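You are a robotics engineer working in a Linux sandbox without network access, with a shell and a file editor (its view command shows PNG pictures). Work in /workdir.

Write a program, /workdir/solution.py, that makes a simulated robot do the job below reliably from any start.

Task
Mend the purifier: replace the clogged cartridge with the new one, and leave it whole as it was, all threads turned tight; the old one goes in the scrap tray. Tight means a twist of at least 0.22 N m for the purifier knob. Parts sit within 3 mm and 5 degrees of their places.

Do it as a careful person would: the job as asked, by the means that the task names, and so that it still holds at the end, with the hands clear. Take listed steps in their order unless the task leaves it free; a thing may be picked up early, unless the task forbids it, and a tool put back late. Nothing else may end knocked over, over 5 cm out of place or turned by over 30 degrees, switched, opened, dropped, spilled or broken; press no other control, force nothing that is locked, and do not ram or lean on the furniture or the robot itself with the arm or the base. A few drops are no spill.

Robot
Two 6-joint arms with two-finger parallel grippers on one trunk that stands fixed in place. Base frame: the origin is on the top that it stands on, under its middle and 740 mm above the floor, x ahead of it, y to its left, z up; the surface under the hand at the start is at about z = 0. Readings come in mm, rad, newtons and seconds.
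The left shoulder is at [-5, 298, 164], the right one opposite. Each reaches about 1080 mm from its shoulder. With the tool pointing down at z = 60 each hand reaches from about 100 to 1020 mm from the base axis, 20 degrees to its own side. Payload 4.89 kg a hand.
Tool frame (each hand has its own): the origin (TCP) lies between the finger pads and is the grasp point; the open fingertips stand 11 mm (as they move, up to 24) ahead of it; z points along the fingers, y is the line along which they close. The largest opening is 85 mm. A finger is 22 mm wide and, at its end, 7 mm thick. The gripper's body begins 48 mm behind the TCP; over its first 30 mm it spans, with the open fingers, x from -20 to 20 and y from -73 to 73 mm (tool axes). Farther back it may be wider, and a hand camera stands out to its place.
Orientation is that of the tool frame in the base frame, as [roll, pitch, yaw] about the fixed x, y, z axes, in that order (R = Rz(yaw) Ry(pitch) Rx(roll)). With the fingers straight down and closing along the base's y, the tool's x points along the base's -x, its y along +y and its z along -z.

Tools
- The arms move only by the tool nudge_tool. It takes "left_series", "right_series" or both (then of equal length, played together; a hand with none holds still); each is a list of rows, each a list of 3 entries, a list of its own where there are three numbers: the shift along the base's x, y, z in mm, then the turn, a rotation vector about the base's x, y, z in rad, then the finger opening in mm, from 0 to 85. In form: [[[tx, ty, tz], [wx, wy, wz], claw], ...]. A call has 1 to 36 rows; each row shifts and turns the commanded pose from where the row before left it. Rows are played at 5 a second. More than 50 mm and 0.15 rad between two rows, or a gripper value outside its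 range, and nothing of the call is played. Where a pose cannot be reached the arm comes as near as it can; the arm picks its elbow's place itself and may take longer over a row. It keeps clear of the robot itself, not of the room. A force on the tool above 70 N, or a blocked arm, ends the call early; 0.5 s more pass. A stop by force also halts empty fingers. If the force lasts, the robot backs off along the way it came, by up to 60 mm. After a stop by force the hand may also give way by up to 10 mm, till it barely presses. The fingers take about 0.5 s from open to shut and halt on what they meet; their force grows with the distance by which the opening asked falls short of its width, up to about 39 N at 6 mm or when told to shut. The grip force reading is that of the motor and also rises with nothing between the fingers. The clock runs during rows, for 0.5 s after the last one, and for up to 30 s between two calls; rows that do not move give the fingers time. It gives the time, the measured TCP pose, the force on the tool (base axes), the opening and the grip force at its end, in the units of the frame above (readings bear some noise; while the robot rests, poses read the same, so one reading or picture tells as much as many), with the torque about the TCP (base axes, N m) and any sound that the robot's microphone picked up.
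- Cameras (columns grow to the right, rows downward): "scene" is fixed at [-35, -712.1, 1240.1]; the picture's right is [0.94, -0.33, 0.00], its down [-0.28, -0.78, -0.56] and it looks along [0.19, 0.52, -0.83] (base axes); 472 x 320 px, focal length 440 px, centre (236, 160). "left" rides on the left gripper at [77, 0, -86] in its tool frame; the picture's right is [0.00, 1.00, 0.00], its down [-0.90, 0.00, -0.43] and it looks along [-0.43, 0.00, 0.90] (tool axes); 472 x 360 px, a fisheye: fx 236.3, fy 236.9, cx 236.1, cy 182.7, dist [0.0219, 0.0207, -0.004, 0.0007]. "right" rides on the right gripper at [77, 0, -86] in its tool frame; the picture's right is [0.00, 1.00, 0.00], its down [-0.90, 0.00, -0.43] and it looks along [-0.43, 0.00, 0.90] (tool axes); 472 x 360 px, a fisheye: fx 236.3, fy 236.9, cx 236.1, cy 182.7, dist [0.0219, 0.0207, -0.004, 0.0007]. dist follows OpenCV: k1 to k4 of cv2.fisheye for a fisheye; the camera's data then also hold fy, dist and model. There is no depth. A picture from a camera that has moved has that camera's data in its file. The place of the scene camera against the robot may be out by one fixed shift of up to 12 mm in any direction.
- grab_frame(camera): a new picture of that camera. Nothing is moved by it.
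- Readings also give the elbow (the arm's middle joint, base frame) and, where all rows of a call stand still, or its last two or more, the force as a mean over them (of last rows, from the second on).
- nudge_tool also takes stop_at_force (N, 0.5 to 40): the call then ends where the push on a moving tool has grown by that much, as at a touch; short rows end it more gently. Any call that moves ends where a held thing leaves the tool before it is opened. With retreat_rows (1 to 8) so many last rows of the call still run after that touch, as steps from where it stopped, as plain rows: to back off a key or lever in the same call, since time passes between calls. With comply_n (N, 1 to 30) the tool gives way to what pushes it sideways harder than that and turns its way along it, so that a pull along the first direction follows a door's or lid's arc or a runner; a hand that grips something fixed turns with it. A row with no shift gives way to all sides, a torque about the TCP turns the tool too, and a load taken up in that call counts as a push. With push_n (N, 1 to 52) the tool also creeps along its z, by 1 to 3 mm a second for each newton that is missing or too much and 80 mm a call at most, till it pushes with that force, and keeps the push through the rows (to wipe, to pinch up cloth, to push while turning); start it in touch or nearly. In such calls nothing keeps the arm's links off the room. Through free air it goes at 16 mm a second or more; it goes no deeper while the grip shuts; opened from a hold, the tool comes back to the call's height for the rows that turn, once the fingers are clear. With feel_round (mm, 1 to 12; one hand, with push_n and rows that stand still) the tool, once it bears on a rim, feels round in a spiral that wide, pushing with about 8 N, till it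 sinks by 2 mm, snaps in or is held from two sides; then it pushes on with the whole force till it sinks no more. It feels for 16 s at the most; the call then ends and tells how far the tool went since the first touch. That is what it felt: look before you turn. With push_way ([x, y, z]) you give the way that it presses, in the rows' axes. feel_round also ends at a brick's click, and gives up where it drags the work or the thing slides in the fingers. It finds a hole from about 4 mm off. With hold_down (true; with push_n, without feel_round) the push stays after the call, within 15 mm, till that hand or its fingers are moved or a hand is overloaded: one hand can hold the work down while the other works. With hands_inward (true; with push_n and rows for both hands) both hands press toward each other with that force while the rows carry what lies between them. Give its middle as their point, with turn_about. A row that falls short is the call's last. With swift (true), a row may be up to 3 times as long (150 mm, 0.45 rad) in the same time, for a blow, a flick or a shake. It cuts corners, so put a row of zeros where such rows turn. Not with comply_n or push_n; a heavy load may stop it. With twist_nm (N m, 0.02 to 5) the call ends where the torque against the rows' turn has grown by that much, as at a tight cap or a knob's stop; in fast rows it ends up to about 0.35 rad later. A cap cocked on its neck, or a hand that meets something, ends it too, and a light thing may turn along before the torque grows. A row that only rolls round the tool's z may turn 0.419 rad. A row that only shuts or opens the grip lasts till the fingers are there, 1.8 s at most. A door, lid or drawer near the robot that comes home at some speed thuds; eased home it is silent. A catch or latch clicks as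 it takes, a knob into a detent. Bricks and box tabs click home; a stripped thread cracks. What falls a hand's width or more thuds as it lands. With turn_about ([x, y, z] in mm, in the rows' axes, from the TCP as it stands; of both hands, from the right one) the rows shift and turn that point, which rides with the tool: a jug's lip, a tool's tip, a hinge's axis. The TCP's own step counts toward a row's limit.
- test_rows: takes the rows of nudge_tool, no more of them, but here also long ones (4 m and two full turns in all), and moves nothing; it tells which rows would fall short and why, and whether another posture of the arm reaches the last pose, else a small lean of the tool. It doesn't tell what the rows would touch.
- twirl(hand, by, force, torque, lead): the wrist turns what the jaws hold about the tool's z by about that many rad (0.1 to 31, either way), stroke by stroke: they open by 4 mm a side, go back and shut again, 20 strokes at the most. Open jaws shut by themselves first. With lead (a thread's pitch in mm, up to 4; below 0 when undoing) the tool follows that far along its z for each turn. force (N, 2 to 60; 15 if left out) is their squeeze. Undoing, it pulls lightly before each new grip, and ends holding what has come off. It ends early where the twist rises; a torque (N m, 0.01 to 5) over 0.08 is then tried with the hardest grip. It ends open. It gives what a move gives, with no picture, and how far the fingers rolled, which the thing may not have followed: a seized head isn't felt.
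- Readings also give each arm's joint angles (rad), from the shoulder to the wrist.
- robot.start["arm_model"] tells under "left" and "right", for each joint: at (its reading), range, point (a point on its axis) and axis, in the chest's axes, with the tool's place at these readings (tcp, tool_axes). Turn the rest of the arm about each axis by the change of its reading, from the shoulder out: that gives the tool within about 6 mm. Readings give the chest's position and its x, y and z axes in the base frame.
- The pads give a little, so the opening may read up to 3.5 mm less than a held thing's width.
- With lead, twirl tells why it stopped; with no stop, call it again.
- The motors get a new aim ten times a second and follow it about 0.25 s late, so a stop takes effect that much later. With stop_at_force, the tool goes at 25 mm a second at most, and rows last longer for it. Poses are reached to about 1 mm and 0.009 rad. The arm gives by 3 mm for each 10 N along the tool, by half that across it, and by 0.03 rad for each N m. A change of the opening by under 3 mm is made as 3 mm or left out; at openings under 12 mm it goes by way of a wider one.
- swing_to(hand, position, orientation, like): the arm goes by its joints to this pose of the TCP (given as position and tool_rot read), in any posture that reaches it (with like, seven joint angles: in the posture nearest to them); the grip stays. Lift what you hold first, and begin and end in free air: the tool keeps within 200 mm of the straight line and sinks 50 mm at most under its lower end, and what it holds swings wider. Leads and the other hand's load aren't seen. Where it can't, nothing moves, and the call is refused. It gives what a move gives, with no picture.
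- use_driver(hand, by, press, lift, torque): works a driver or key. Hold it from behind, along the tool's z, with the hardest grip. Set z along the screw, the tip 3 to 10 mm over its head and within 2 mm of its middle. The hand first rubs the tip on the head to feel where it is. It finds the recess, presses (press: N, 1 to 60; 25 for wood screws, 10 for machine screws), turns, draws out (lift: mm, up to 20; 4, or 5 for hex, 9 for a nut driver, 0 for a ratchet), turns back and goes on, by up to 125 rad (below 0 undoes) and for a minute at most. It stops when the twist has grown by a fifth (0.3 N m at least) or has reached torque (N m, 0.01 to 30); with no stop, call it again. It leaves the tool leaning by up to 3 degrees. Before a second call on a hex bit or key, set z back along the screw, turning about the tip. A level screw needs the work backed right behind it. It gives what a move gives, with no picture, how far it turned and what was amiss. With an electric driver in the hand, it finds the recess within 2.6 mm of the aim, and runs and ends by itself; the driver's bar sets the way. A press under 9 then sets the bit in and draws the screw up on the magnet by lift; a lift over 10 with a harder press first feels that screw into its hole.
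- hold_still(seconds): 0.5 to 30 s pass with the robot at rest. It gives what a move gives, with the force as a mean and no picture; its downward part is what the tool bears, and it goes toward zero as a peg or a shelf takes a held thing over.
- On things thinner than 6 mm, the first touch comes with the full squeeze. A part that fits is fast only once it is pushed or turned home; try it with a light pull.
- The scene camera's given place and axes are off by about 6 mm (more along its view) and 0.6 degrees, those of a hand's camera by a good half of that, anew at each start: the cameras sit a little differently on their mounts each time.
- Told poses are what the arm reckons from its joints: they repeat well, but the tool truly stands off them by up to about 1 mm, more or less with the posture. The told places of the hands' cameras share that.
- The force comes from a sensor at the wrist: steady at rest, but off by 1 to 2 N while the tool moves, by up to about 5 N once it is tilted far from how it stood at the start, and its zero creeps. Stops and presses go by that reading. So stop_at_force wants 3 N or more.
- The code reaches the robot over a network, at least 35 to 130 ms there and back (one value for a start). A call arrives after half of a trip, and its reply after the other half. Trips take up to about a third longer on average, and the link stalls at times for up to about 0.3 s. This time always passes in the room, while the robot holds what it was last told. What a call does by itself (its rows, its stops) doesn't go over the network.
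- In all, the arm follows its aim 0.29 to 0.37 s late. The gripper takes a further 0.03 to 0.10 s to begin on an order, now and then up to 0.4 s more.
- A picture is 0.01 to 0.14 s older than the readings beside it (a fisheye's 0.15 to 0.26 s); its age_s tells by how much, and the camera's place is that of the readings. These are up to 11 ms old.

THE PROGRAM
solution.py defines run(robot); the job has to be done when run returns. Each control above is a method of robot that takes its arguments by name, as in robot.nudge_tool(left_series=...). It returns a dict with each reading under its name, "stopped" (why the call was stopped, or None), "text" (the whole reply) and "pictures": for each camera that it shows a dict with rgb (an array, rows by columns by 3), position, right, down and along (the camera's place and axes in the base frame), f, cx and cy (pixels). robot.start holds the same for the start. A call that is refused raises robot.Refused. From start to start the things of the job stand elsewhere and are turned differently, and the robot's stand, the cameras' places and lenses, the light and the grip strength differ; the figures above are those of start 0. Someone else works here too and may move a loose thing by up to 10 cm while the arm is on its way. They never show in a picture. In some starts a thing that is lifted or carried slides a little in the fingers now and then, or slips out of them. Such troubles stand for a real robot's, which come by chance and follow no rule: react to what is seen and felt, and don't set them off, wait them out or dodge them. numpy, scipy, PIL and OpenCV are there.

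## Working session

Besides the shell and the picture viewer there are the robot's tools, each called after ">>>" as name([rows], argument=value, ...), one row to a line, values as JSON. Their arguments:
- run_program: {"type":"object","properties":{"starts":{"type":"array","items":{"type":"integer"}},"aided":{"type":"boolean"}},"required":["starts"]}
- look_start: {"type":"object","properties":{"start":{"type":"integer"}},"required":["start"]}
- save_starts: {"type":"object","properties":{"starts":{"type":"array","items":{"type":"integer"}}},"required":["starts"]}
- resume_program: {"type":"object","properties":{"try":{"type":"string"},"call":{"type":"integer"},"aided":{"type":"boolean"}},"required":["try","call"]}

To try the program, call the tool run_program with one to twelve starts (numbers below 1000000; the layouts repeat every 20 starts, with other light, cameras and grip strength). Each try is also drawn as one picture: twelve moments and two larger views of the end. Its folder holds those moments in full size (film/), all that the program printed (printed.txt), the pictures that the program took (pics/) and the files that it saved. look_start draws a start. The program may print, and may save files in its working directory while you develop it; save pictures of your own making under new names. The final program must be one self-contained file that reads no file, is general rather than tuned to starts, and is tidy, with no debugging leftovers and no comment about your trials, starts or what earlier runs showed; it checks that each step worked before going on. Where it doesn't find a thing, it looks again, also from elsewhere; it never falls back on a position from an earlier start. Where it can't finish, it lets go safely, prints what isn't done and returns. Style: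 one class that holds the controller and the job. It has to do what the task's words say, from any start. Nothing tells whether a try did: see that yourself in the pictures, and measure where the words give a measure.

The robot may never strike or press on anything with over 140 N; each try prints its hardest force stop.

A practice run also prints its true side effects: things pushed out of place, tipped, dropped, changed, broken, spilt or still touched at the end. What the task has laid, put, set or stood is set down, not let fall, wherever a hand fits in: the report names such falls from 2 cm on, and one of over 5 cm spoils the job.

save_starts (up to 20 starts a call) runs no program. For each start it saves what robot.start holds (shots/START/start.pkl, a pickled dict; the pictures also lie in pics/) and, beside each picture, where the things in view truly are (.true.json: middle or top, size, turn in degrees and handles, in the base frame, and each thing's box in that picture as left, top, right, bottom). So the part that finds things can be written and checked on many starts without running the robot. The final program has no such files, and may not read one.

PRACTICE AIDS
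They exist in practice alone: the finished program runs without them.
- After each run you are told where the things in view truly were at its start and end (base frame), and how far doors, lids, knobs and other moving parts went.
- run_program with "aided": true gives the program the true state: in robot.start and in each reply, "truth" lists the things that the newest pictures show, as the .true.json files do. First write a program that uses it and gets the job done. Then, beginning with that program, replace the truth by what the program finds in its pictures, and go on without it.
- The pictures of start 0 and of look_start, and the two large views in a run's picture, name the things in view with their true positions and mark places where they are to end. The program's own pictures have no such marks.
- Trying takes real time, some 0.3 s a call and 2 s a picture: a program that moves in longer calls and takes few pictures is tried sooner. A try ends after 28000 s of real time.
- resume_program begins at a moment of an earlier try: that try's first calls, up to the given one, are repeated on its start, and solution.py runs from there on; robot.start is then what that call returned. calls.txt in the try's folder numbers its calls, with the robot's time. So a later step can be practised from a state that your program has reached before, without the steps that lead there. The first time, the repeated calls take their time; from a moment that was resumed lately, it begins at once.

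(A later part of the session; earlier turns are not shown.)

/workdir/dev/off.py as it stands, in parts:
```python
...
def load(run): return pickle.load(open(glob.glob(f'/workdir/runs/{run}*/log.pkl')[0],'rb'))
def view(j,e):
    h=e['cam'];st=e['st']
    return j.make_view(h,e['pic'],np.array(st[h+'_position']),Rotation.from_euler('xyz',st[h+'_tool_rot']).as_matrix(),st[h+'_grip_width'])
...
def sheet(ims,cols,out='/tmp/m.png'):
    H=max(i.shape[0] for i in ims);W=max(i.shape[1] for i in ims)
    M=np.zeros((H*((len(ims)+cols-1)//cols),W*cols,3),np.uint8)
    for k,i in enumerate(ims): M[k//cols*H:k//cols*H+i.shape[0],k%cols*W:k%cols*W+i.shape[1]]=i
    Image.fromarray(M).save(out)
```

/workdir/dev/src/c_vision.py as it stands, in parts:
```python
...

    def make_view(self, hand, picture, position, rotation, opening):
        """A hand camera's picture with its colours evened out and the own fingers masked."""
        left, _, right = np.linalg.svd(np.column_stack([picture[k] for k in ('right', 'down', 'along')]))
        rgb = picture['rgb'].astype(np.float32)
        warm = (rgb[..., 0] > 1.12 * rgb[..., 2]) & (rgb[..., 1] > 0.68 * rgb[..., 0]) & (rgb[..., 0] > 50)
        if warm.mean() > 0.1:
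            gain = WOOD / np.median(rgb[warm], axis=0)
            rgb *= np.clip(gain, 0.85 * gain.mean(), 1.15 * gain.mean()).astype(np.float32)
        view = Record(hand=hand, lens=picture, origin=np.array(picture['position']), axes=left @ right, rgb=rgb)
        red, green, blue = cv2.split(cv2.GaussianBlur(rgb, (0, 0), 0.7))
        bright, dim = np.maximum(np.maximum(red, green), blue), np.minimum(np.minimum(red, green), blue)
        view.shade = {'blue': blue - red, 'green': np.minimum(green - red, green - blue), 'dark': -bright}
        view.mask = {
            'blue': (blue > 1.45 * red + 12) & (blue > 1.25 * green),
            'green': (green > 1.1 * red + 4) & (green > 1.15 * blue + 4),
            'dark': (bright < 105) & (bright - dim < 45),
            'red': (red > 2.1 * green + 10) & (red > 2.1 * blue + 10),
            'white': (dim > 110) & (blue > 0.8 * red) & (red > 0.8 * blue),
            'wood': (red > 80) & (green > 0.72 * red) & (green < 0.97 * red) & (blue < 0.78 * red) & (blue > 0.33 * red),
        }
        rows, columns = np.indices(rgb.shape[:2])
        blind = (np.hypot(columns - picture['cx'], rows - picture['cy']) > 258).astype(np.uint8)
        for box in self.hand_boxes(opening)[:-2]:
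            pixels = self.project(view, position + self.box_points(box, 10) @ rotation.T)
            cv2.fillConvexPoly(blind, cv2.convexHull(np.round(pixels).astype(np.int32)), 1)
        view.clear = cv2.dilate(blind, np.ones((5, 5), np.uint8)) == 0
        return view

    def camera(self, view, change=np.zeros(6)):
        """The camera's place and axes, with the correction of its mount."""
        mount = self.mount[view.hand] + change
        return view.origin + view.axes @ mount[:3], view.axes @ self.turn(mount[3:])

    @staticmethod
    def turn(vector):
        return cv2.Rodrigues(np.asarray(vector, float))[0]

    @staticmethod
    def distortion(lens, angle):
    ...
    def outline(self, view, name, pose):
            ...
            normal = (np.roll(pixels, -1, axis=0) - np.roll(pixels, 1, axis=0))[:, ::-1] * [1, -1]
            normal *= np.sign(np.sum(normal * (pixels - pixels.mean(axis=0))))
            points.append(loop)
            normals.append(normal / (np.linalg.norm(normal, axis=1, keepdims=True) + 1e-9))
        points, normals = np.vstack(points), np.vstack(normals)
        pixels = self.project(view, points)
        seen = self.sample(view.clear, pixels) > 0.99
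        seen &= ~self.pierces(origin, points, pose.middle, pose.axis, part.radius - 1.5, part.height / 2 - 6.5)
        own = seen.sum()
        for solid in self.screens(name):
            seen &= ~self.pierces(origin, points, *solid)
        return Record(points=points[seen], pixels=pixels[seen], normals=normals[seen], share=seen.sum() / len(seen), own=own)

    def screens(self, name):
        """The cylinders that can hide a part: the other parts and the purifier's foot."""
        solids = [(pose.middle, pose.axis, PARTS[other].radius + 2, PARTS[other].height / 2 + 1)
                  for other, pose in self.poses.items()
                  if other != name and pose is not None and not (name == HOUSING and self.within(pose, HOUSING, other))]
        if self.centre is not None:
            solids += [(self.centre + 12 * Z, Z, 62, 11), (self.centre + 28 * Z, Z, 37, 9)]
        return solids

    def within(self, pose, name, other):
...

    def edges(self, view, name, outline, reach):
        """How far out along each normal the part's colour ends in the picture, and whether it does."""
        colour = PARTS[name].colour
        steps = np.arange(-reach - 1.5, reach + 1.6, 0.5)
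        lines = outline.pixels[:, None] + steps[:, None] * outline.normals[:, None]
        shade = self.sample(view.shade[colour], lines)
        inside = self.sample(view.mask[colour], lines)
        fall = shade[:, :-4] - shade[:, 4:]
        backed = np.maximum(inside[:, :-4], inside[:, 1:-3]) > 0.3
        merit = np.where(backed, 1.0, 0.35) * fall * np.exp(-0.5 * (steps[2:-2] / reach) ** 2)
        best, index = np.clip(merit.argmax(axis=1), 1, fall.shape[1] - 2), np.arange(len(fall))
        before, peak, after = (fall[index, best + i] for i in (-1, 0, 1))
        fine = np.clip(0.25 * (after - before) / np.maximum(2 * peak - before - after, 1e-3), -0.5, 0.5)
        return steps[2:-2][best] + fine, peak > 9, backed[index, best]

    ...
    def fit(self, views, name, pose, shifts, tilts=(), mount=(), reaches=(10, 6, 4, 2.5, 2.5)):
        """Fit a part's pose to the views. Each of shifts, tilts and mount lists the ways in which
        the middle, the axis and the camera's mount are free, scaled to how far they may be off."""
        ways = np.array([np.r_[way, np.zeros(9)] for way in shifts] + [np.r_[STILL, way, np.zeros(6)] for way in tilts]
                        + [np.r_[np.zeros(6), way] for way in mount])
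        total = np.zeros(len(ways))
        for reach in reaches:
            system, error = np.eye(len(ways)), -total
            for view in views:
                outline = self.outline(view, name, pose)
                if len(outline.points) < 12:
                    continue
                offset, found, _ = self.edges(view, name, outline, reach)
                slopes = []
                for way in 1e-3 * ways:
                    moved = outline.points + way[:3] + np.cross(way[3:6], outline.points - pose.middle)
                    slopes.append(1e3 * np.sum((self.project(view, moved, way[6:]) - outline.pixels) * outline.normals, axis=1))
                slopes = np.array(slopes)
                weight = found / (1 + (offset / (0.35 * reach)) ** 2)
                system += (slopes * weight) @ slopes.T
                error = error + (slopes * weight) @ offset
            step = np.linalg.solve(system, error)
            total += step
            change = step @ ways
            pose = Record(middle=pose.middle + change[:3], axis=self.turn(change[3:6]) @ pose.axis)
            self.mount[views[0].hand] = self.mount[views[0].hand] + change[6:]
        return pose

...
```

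```bash
cd /workdir && python3 - <<'E'
import sys; sys.path.insert(0,'dev')
from off import *
for r in ('002','003'):
    L=load(r)
    print(r,[(i,e['tag'],e['cam'],e['st'][e['cam']+'_position'] if e['cam']!='scene' else '') for i,e in enumerate(L)])
L=load('002')
sheet([e['pic']['rgb'] for e in L if e['cam']!='scene'][:12],4)
import json,glob
for s in range(20):
    st=pickle.load(open(f'shots/{s}/start.pkl','rb'))
    T={}
    for f in glob.glob(f'shots/{s}/pics/*.true.json'):
        for t in json.load(open(f))['things']: T[t['name']]=t
    g=lambda n:(T[n].get('centre') or T[n].get('top'))[:2] if n in T else None
    print(s,'P',g('purifier housing') or g('purifier knob'),'N',g('new cartridge'),'T',g('scrap tray'),T.get('scrap tray',{}).get('yaw'),'L',g('purifier leaflet'),T.get('purifier leaflet',{}).get('yaw'),'hands',st['left_position'],st['right_position'],st['left_tool_rot'][2],st['right_tool_rot'][2])
E
```

```text
002 [(0, 'hi', 'left', [234.3, -80.4, 380.4]), (1, '', 'scene', ''), (2, 'mid', 'left', [235.3, -79.9, 260.0]), (3, 'low', 'left', [235.2, -79.9, 189.6]), (4, 'low90', 'left', [235.1, -79.8, 190.9]), (5, 'atknob', 'left', [235.0, -79.9, 155.4]), (6, 'gripknob', 'left', [235.0, -80.4, 155.8]), (7, '', 'scene', ''), (8, 'twirl', 'left', [235.0, -80.2, 158.0]), (9, 'twirl', 'left', [235.7, -80.4, 160.2]), (10, 'twirl', 'left', [235.2, -80.5, 162.2]), (11, 'twirl', 'left', [235.6, -79.5, 168.1]), (12, '', 'scene', '')]
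003 [(0, 'rodtop', 'left', [235.4, -79.6, 219.9]), (1, 'knobheld', 'left', [150.0, 60.3, 39.8]), (2, 'knobdown', 'left', [150.2, 59.2, 23.4]), (3, 'knobtable', 'left', [149.1, 60.6, 70.3]), (4, 'htop', 'left', [235.6, -80.3, 175.2]), (5, 'hgrip', 'left', [234.9, -80.2, 118.9]), (6, 'hlift', 'left', [235.6, -80.2, 123.8]), (7, 'hlift', 'left', [235.1, -79.1, 140.9]), (8, 'hlift', 'left', [234.3, -80.0, 200.0]), (9, 'hlift', 'left', [235.2, -80.3, 262.4]), (10, 'hheld', 'left', [270.3, 90.2, 104.8]), (11, 'hdown', 'left', [270.4, 90.4, 94.7]), (12, 'htable', 'left', [270.3, 90.1, 160.2]), (13, 'oldtop', 'left', [235.3, -80.0, 174.8]), (14, '', 'scene', ''), (15, 'cgrip', 'left', [235.5, -80.3, 116.5]), (16, 'clift', 'left', [234.9, -80.4, 123.6]), (17, 'clift', 'left', [234.8, -80.0, 140.9]), (18, 'clift', 'left', [234.6, -79.3, 200.4]), (19, 'clift', 'left', [235.7, -80.1, 262.2]), (20, 'cheld', 'left', [299.0, 278.5, 109.3]), (21, 'cdown', 'left', [300.0, 278.2, 97.1]), (22, 'ctray', 'left', [298.4, 278.2, 160.7]), (23, 'rod', 'left', [235.1, -79.6, 174.7]), (24, '', 'scene', ''), (25, 'rod2', 'left', [175.7, -80.5, 120.3]), (26, 'rod3', 'left', [299.9, -80.1, 230.5])]
0 P [235.0, -130.0] N [203.0, -279.0] T [175.0, 227.0] 120.0 L [556.0, 43.0] -83.0 hands [561.0, 3.3, 378.3] [462.7, -424.1, 383.3] -3.14 -3.14
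1 P [185.0, -130.0] N [223.0, -220.0] T [161.0, 109.0] 53.0 L [478.0, 140.0] -108.0 hands [468.2, -76.2, 425.1] [342.3, -493.0, 412.5] -3.141 -3.142
2 P [235.0, -80.0] N [337.0, -324.0] T [299.0, 278.0] -90.0 L [514.0, 156.0] -89.0 hands [464.4, 100.5, 368.4] [456.3, -326.8, 381.0] 3.142 3.14
3 P [235.0, -80.0] N [294.0, -176.0] T [215.0, 195.0] 122.0 L [536.0, -34.0] -71.0 hands [459.6, 118.9, 417.7] [490.8, -270.8, 373.8] -3.141 -3.14
4 P [235.0, -130.0] N [198.0, -412.0] T [312.0, 156.0] 93.0 L [555.0, 18.0] -90.0 hands [553.1, -91.2, 342.7] [491.2, -589.4, 434.0] 3.141 -3.14
5 P [285.0, -80.0] N [166.0, -200.0] T [283.0, 277.0] -109.0 L [658.0, 3.0] -88.0 hands [453.7, 140.5, 390.9] [545.2, -324.3, 395.3] 3.141 3.141
6 P [285.0, -30.0] N [205.0, -169.0] T [219.0, 173.0] 78.0 L [547.0, 19.0] -100.0 hands [511.2, 230.9, 427.4] [594.6, -332.7, 341.7] -3.141 -3.142
7 P [185.0, -80.0] N [265.0, -168.0] T [201.0, 283.0] 81.0 L [543.0, 2.0] -86.0 hands [457.2, 127.8, 411.9] [483.4, -285.8, 425.9] -3.141 3.141
8 P [285.0, -130.0] N [186.0, -401.0] T [252.0, 232.0] 86.0 L [629.0, 45.0] -103.0 hands [473.4, -30.2, 407.7] [426.4, -465.1, 425.1] -3.14 -3.141
9 P [285.0, -30.0] N [137.0, -231.0] T [263.0, 345.0] -94.0 L [546.0, 215.0] -83.0 hands [513.4, 225.1, 342.5] [534.2, -171.6, 357.5] 3.14 3.141
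10 P [185.0, -80.0] N [275.0, -368.0] T [186.0, 185.0] 88.0 L [539.0, 3.0] -88.0 hands [559.4, -42.8, 339.0] [537.5, -466.1, 416.6] -3.141 -3.14
11 P [285.0, -130.0] N [230.0, -283.0] T [237.0, 196.0] 122.0 L [577.0, 72.0] -87.0 hands [557.6, 59.5, 355.0] [415.7, -430.9, 400.0] -3.14 -3.14
12 P [285.0, -80.0] N [234.0, -283.0] T [190.0, 171.0] 119.0 L [553.0, 214.0] -89.0 hands [473.5, 36.0, 391.0] [455.1, -328.0, 435.2] 3.14 3.141
13 P [285.0, -130.0] N [219.0, -254.0] T [201.0, 235.0] 61.0 L [577.0, 60.0] -99.0 hands [560.8, 7.3, 377.4] [561.5, -517.0, 369.8] 3.141 3.14
14 P [285.0, -80.0] N [283.0, -309.0] T [192.0, 277.0] 121.0 L [578.0, 74.0] -69.0 hands [580.6, 156.2, 339.4] [503.6, -338.0, 350.4] -3.14 3.141
15 P [285.0, -30.0] N [283.0, -180.0] T [243.0, 283.0] 92.0 L [657.0, 219.0] -89.0 hands [631.4, 325.7, 338.7] [518.5, -215.1, 350.2] 3.142 3.141
16 P [285.0, -30.0] N [253.0, -313.0] T [171.0, 214.0] 125.0 L [595.0, 182.0] -102.0 hands [535.9, 165.7, 366.0] [480.1, -290.3, 423.9] 3.141 -3.14
17 P [235.0, -80.0] N [237.0, -257.0] T [123.0, 264.0] 108.0 L [500.0, -5.0] -101.0 hands [463.1, 104.9, 365.6] [513.2, -282.1, 365.5] -3.141 3.14
18 P [285.0, -80.0] N [354.0, -332.0] T [282.0, 206.0] 61.0 L [588.0, 83.0] -88.0 hands [472.7, 44.4, 394.5] [443.8, -343.2, 411.8] -3.142 -3.142
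19 P [235.0, -30.0] N [214.0, -357.0] T [247.0, 175.0] 62.0 L [544.0, 236.0] -89.0 hands [465.2, 94.8, 405.0] [563.8, -445.2, 363.6] 3.141 -3.142
```

View /tmp/m.png

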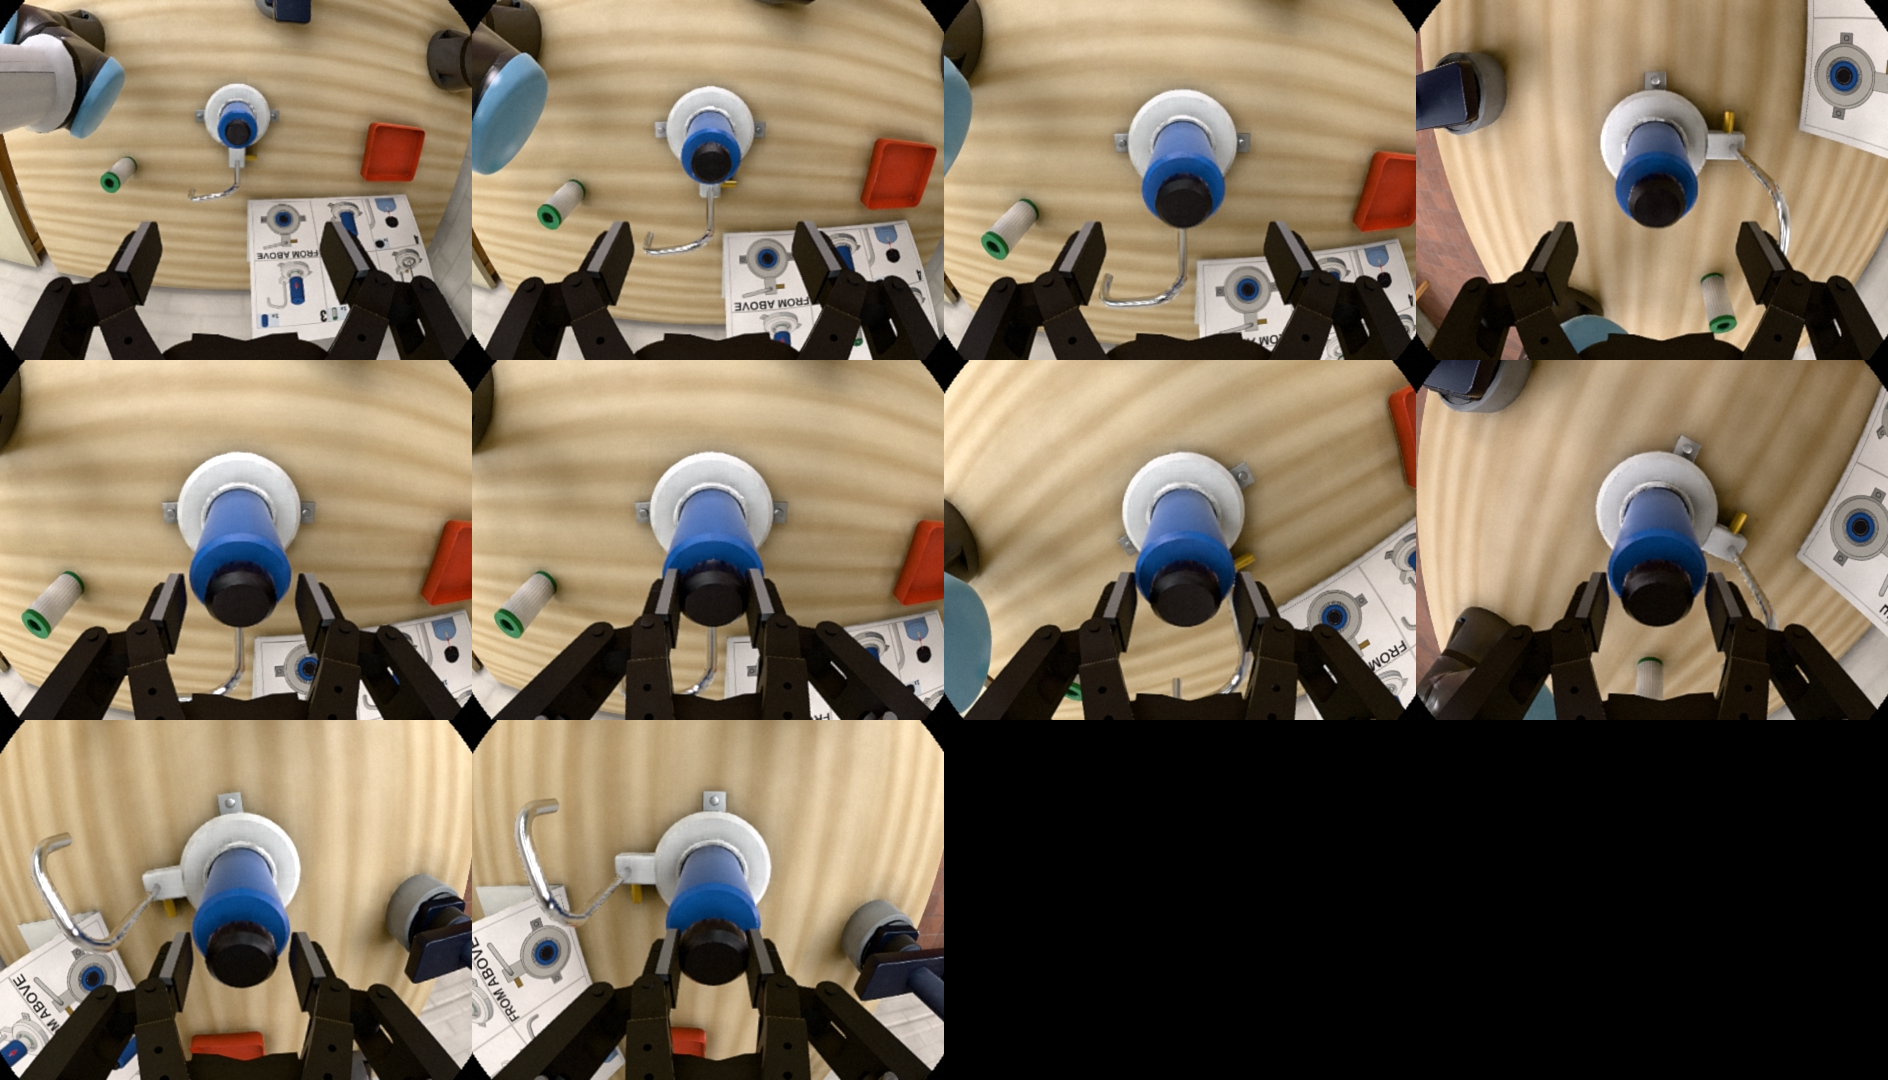

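```bash
cd /workdir && python3 - <<'E'
import sys; sys.path.insert(0,'dev')
from off import *
L=load('003')
sheet([L[i]['pic']['rgb'] for i in (0,1,3,10,12,13,19,20,22,23,25,26)],4)
E
```

```text
(no output)
```

View /tmp/m.png

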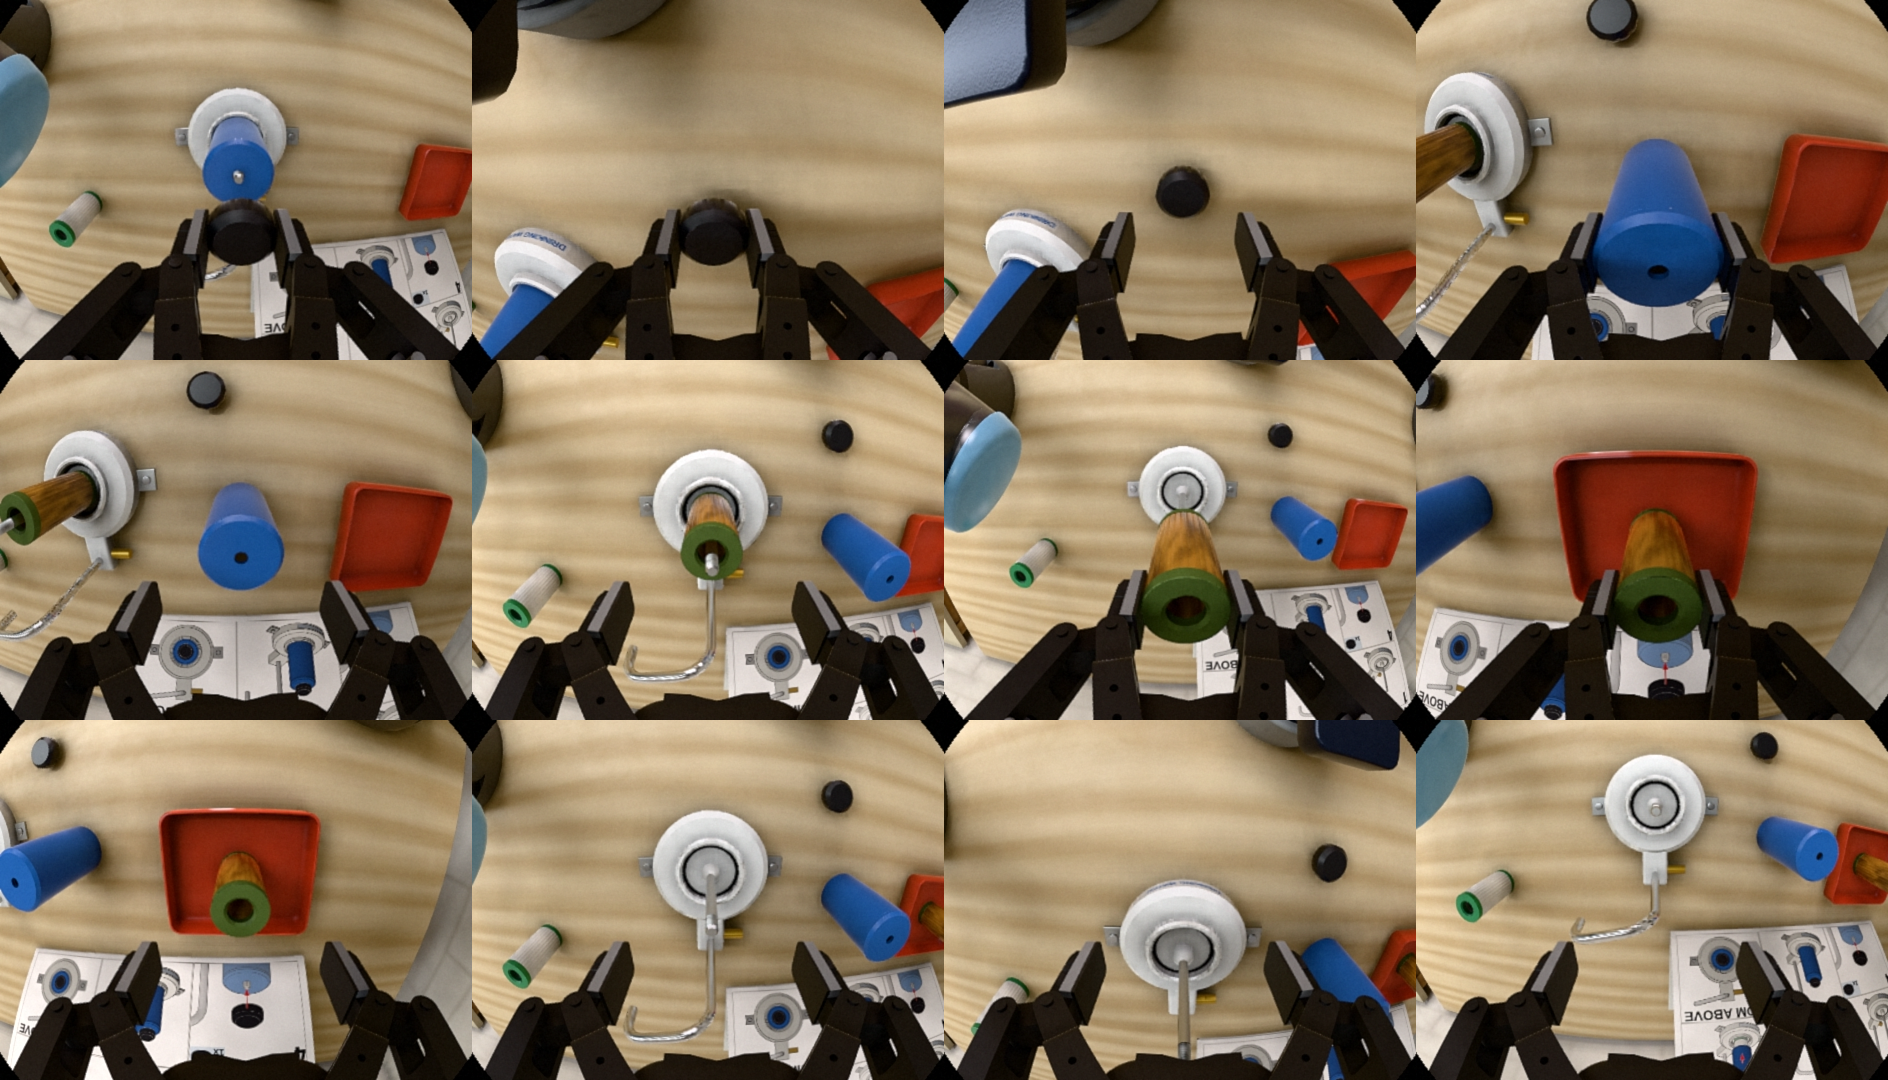

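```bash
cd /workdir && cat > dev/src/a_head.py <<'E'
"""Replace the cartridge of a counter-top water purifier.

One hand undoes the knob, sets knob and housing aside, takes the clogged cartridge to the scrap
tray, fits the new one and closes the purifier again, while the other arm waits out of the way.
Everything is found with the hand camera, by fitting the outlines of the known shapes. A part that
slips from the fingers is looked for, stood up and taken again.

Lengths are in mm and angles in rad. A stance of the hand is [x, y, z, yaw, pitch]; the pose of a
part is its middle and the axis toward its top.
"""
from types import SimpleNamespace as Record

import cv2
import numpy as np
from scipy.spatial.transform import Rotation

X, Y, Z = np.eye(3)
RISE = np.array([0.0, 0.0, 1.0, 0.0, 0.0])
STILL = [0.0, 0.0, 0.0]
SIDES = {'left': 1, 'right': -1}

# The loose parts. A shape is a stack of circles (height over the part's middle, radius) in the
# part's colour; seat is the height of its middle in the purifier; hold is where the TCP takes it,
# over its middle.
CAPS = [[(41, 20.2), (47.5, 20.7)], [(-47.5, 20.7), (-41, 20.2)]]
PARTS = {
    'knob': Record(radius=18, height=20, seat=142, hold=15, colour='dark', body='dark',
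                   shapes=[[(-10, 16.3), (3.7, 18.2), (10, 12.6)]]),
    'housing': Record(radius=29, height=108, seat=78, hold=38, colour='blue', body='blue',
                      shapes=[[(-54, 28.8), (50.7, 28.8), (54, 25.9)]]),
    'clogged cartridge': Record(radius=21, height=95, seat=71.5, hold=38, colour='olive', body='brown', shapes=CAPS),
    'new cartridge': Record(radius=21, height=95, seat=71.5, hold=38, colour='green', body='white', shapes=CAPS),
}
KNOB, HOUSING, OLD, NEW = PARTS

ROD_TOP = 141
PITCH = 1.25
TWIST = 0.38
TRAY = Record(half=np.array([75, 65]), rim=30, floor=4)
LEAFLET = Record(half=210, depth=193, height=265)
WOOD = np.array([200.0, 170.0, 120.0])

# Upright columns (x, y, radius, top) round what is in the way. The purifier's are given from its
# axis, with x toward the spout: foot, collar, rod, lugs, valve block and spout.
PURIFIER = ([(0, 0, 63, 24), (0, 0, 37, 35), (0, 0, 4, ROD_TOP), (0, 72, 11, 8), (0, -72, 11, 8),
             (70, 0, 14, 28), (88, 0, 14, 28), (82, 25, 10, 22)]
            + [(92 + 1.5 * i, -7.5 * i, 6, 153) for i in range(11)])
MAST = [(-10, 0, 60, 900), (35, 20, 35, 118), (35, -20, 35, 118)]

# The cells of the table's maps.
CELL = 4.0
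GRID = np.stack(np.meshgrid(np.arange(-300, 1000, CELL), np.arange(-800, 800, CELL), indexing='ij'), axis=-1)


class PurifierJob:
    def __init__(self, robot):
        self.robot = robot
        self.state = robot.start
        self.hand = 'left'
        self.claw = 85.0
        chest, axes = np.array(self.state['chest position']), np.array(self.state['chest axes'])
        self.bases = {hand: (chest + self.state['arm_model'][hand]['point'][0] @ axes)[:2] for hand in SIDES}
        self.mount = np.zeros(6)
        self.table = np.zeros(GRID.shape[:2], bool)
        self.centre = self.spout = self.tray = self.leaflet = self.held = None
        self.poses = {}

E
cat > dev/src/b_arms.py <<'E'
    # ------------------------------------------------------------------ geometry

    @staticmethod
    def turn(vector):
        return cv2.Rodrigues(np.asarray(vector, float))[0]

    @staticmethod
    def wrap(angle):
        return (angle + np.pi) % (2 * np.pi) - np.pi

    @staticmethod
    def level(angle):
        return np.array([np.cos(angle), np.sin(angle), 0.0])

    @staticmethod
    def apart(first, second):
        """The distance between two places, seen from above."""
        return np.linalg.norm(first[..., :2] - second[..., :2], axis=-1)

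    def orientation(self, stance):
        return self.turn(stance[3] * Z) @ self.turn(stance[4] * Y) @ np.diag([-1.0, 1.0, -1.0])

    def heading(self, wrist):
        """The direction of the arm's plane when the wrist is over this place."""
        x, y = wrist[:2] - self.bases[self.hand]
        return np.arctan2(y, x) + SIDES[self.hand] * np.arcsin(134 / max(np.hypot(x, y), 134))

    def posture(self, stance):
        """The middles of the wrist's three housings in a stance, and whether the arm can take it."""
        forward = self.orientation(stance)[:, 2]
        wrist = stance[:3] - 242 * forward
        heading = self.heading(wrist)
        side = self.level(heading + np.pi / 2)
        link = np.cross(forward, side)
        bend = wrist - 100 * link / np.linalg.norm(link)
        out = (bend[:2] - self.bases[self.hand]) @ self.level(heading)[:2]
        possible = out > 20 and 150 < np.hypot(out, bend[2] - 164) < 805 and abs(stance[3] - heading) < 2.85 - abs(stance[4]) / 2
        return np.array([wrist, bend, bend + 127 * SIDES[self.hand] * side]), possible

    @staticmethod
    def hand_boxes(opening):
        """The gripper as boxes in the tool frame (low and high corner); body and camera come last."""
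        half = opening / 2
        tip = np.sqrt(57 ** 2 - (half - 5) ** 2) - 32
        finger = [((-11, half, tip - 20), (11, half + 8, tip)),
                  ((-11, half, tip - 40), (11, half + 14, tip - 20)),
                  ((-18, half - 2, tip - 62), (18, half + 24, tip - 38)),
                  ((-19, min(half, 22), -64), (19, half + 31, min(tip - 52, -44)))]
        mirrored = [((low[0], -high[1], low[2]), (high[0], -low[1], high[2])) for low, high in finger]
        span = 63 + 0.12 * opening
        return finger + mirrored + [((-20, -span, -78), (20, span, -62)),
                                    ((-40, -48, -190), (40, 48, -72)), ((40, -16, -120), (98, 16, -83))]

    @staticmethod
    def box_points(box, spacing):
        sides = [np.linspace(low, high, int((high - low) / spacing) + 2) for low, high in zip(*box)]
        points = np.stack(np.meshgrid(*sides), axis=-1).reshape(-1, 3)
        return points[np.sum((points == box[0]) | (points == box[1]), axis=1) >= 1]

    # ------------------------------------------------------------------ moving the arm

    def reading(self, name):
        return np.array(self.state[f'{self.hand}_{name}'], float)

    def tool(self):
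        """The TCP and the tool's axes."""
        return self.reading('position'), Rotation.from_euler('xyz', self.reading('tool_rot')).as_matrix()

    def stance(self):
        """The hand's stance; its yaw runs on past a half turn, as the wrist does."""
        position, rotation = self.tool()
        joints = self.reading('joint angles')
        rough = SIDES[self.hand] * (joints[6] - joints[0])
        yaw = rough + self.wrap(np.arctan2(-rotation[0, 1], rotation[1, 1]) - rough)
        return np.r_[position, yaw, np.arctan2(rotation[2, 0], -rotation[2, 2])]

    def play(self, moves, **options):
        """Play rows of (shift, turn) and tell why they were stopped, if they were."""
        rows = [[list(map(float, shift)), list(map(float, turn)), float(self.claw)] for shift, turn in moves]
        self.state = self.robot.nudge_tool(**{f'{self.hand}_series': rows}, **options)
        stop = self.state['stopped'] or ''
        if self.held and ('left the tool' in stop or self.reading('grip_width') < 14):
            name, self.held = self.held.name, None
            self.poses.pop(name, None)
            raise RuntimeError(f'the {name} slipped from the fingers')
        return stop

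    def pause(self, rows, **options):
        return self.play([(STILL, STILL)] * rows, **options)

    def grip(self, opening):
        self.claw = min(opening, 85.0)
        self.pause(3)

    def follow(self, stances, step, touch=None):
        """Move through these stances, step mm a row. With touch (N), tell whether the hand met something."""
        path = [self.stance()]
        for goal in stances:
            change = goal - path[-1]
            count = int(max(np.linalg.norm(change[:3]) / step, np.linalg.norm(change[3:]) / 0.12)) + 1
            path.extend(np.linspace(path[-1], goal, count + 1)[1:])
        for first in range(1, len(path), 36):
            position, rotation = self.tool()
            moves = []
            for stance in path[first:first + 36]:
                aim = self.orientation(stance)
                moves.append((stance[:3] - position, Rotation.from_matrix(aim @ rotation.T).as_rotvec()))
                position, rotation = stance[:3], aim
            stop = self.play(moves, **({'stop_at_force': touch} if touch else {}))
            if stop and touch:
                return True
            if stop or np.linalg.norm(self.tool()[0] - position) > 8:
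                raise RuntimeError(f'the arm did not get where it was sent ({stop or "it fell short"})')
        return False

    def settle(self, stance):
        """Make the last small step to a stance, until the readings agree with it."""
        for _ in range(3):
            if np.linalg.norm((self.stance() - stance) * [1, 1, 0.3, 20, 100]) > 0.6:
                self.follow([stance], 10)

    def fold_away(self, hand):
        """Draw an arm up and in, with its shoulder turned back from the table."""
        working, self.hand = self.hand, hand
        start, side = self.stance(), SIDES[hand]
        heading = self.heading(start)
        out = (start[:2] - self.bases[hand]) @ self.level(heading)[:2]
        legs = np.vstack([np.linspace([heading, out, start[2] + 30], [heading, 260, 620], 4),
                          np.linspace([heading, 260, 620], [-0.8 * side, 200, 700], 6)[1:]])
        self.follow([np.r_[self.bases[hand] + (out * self.level(angle) + 134 * self.level(angle - side * np.pi / 2))[:2],
                           height, angle, 0] for angle, out, height in legs], 40)
        self.hand = working

E
python3 - <<'E'
import re
s=open('/workdir/dev/src/c_vision.py').read()
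i=s.index('    @staticmethod\n    def hand_boxes')
s=s[:i]
s=s.replace('''    @staticmethod
    def turn(vector):
        return cv2.Rodrigues(np.asarray(vector, float))[0]

''','')
s=s.replace('def make_view(self, hand, picture, position, rotation, opening):','def make_view(self, picture):')
s=s.replace("view = Record(hand=hand, lens=picture,","view = Record(lens=picture,")
s=s.replace('''        for box in self.hand_boxes(opening)[:-2]:
''','''        position, rotation = self.tool()
        for box in self.hand_boxes(self.reading('grip_width'))[:-2]:
''')
s=s.replace("self.mount[view.hand] + change","self.mount + change")
s=s.replace("self.mount[views[0].hand] = self.mount[views[0].hand] + change[6:]","self.mount = self.mount + change[6:]")
a=s.index('    def screens'); b=s.index('    def edges')
s=s[:a]+'''    def screens(self, name):
        """The cylinders that can hide a part: the other parts and the purifier's foot."""
        solids = [(pose.middle, pose.axis, PARTS[other].radius + 1, PARTS[other].height / 2 - 1)
                  for other, pose in self.poses.items() if other != name]
        if self.centre is not None:
            solids += [(self.centre + 12 * Z, Z, 62, 11), (self.centre + 28 * Z, Z, 37, 9)]
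        return solids

'''+s[b:]
s=s.replace("        own = seen.sum()\n","").replace(", share=seen.sum() / len(seen), own=own)",", share=seen.mean())")
open('/workdir/dev/src/c_vision.py','w').write(s)
E
python3 - <<'E'
import sys,pickle,glob,numpy as np
L=pickle.load(open(glob.glob('/workdir/runs/003*/log.pkl')[0],'rb'))
import cv2
for i,pts in ((13,[(238,178),(222,195),(238,155),(45,250),(38,243),(55,235)]),(19,[(215,243),(238,190),(238,152),(76,207)]),(22,[(225,188),(240,150)]),(10,[(30,140),(62,122)])):
    r=cv2.blur(L[i]['pic']['rgb'],(3,3))
    print(i,[tuple(int(c) for c in r[y,x]) for x,y in pts], np.median(r.reshape(-1,3),axis=0))
E
```

```text
13 [(64, 81, 33), (52, 68, 22), (143, 96, 40), (69, 134, 89), (60, 131, 80), (167, 157, 145)] [179. 157. 123.]
19 [(48, 63, 20), (132, 85, 23), (127, 113, 81), (55, 133, 84)] [166. 146. 118.]
22 [(42, 53, 11), (125, 71, 9)] [146. 125.  99.]
10 [(78, 46, 11), (190, 186, 186)] [140. 120. 104.]
```

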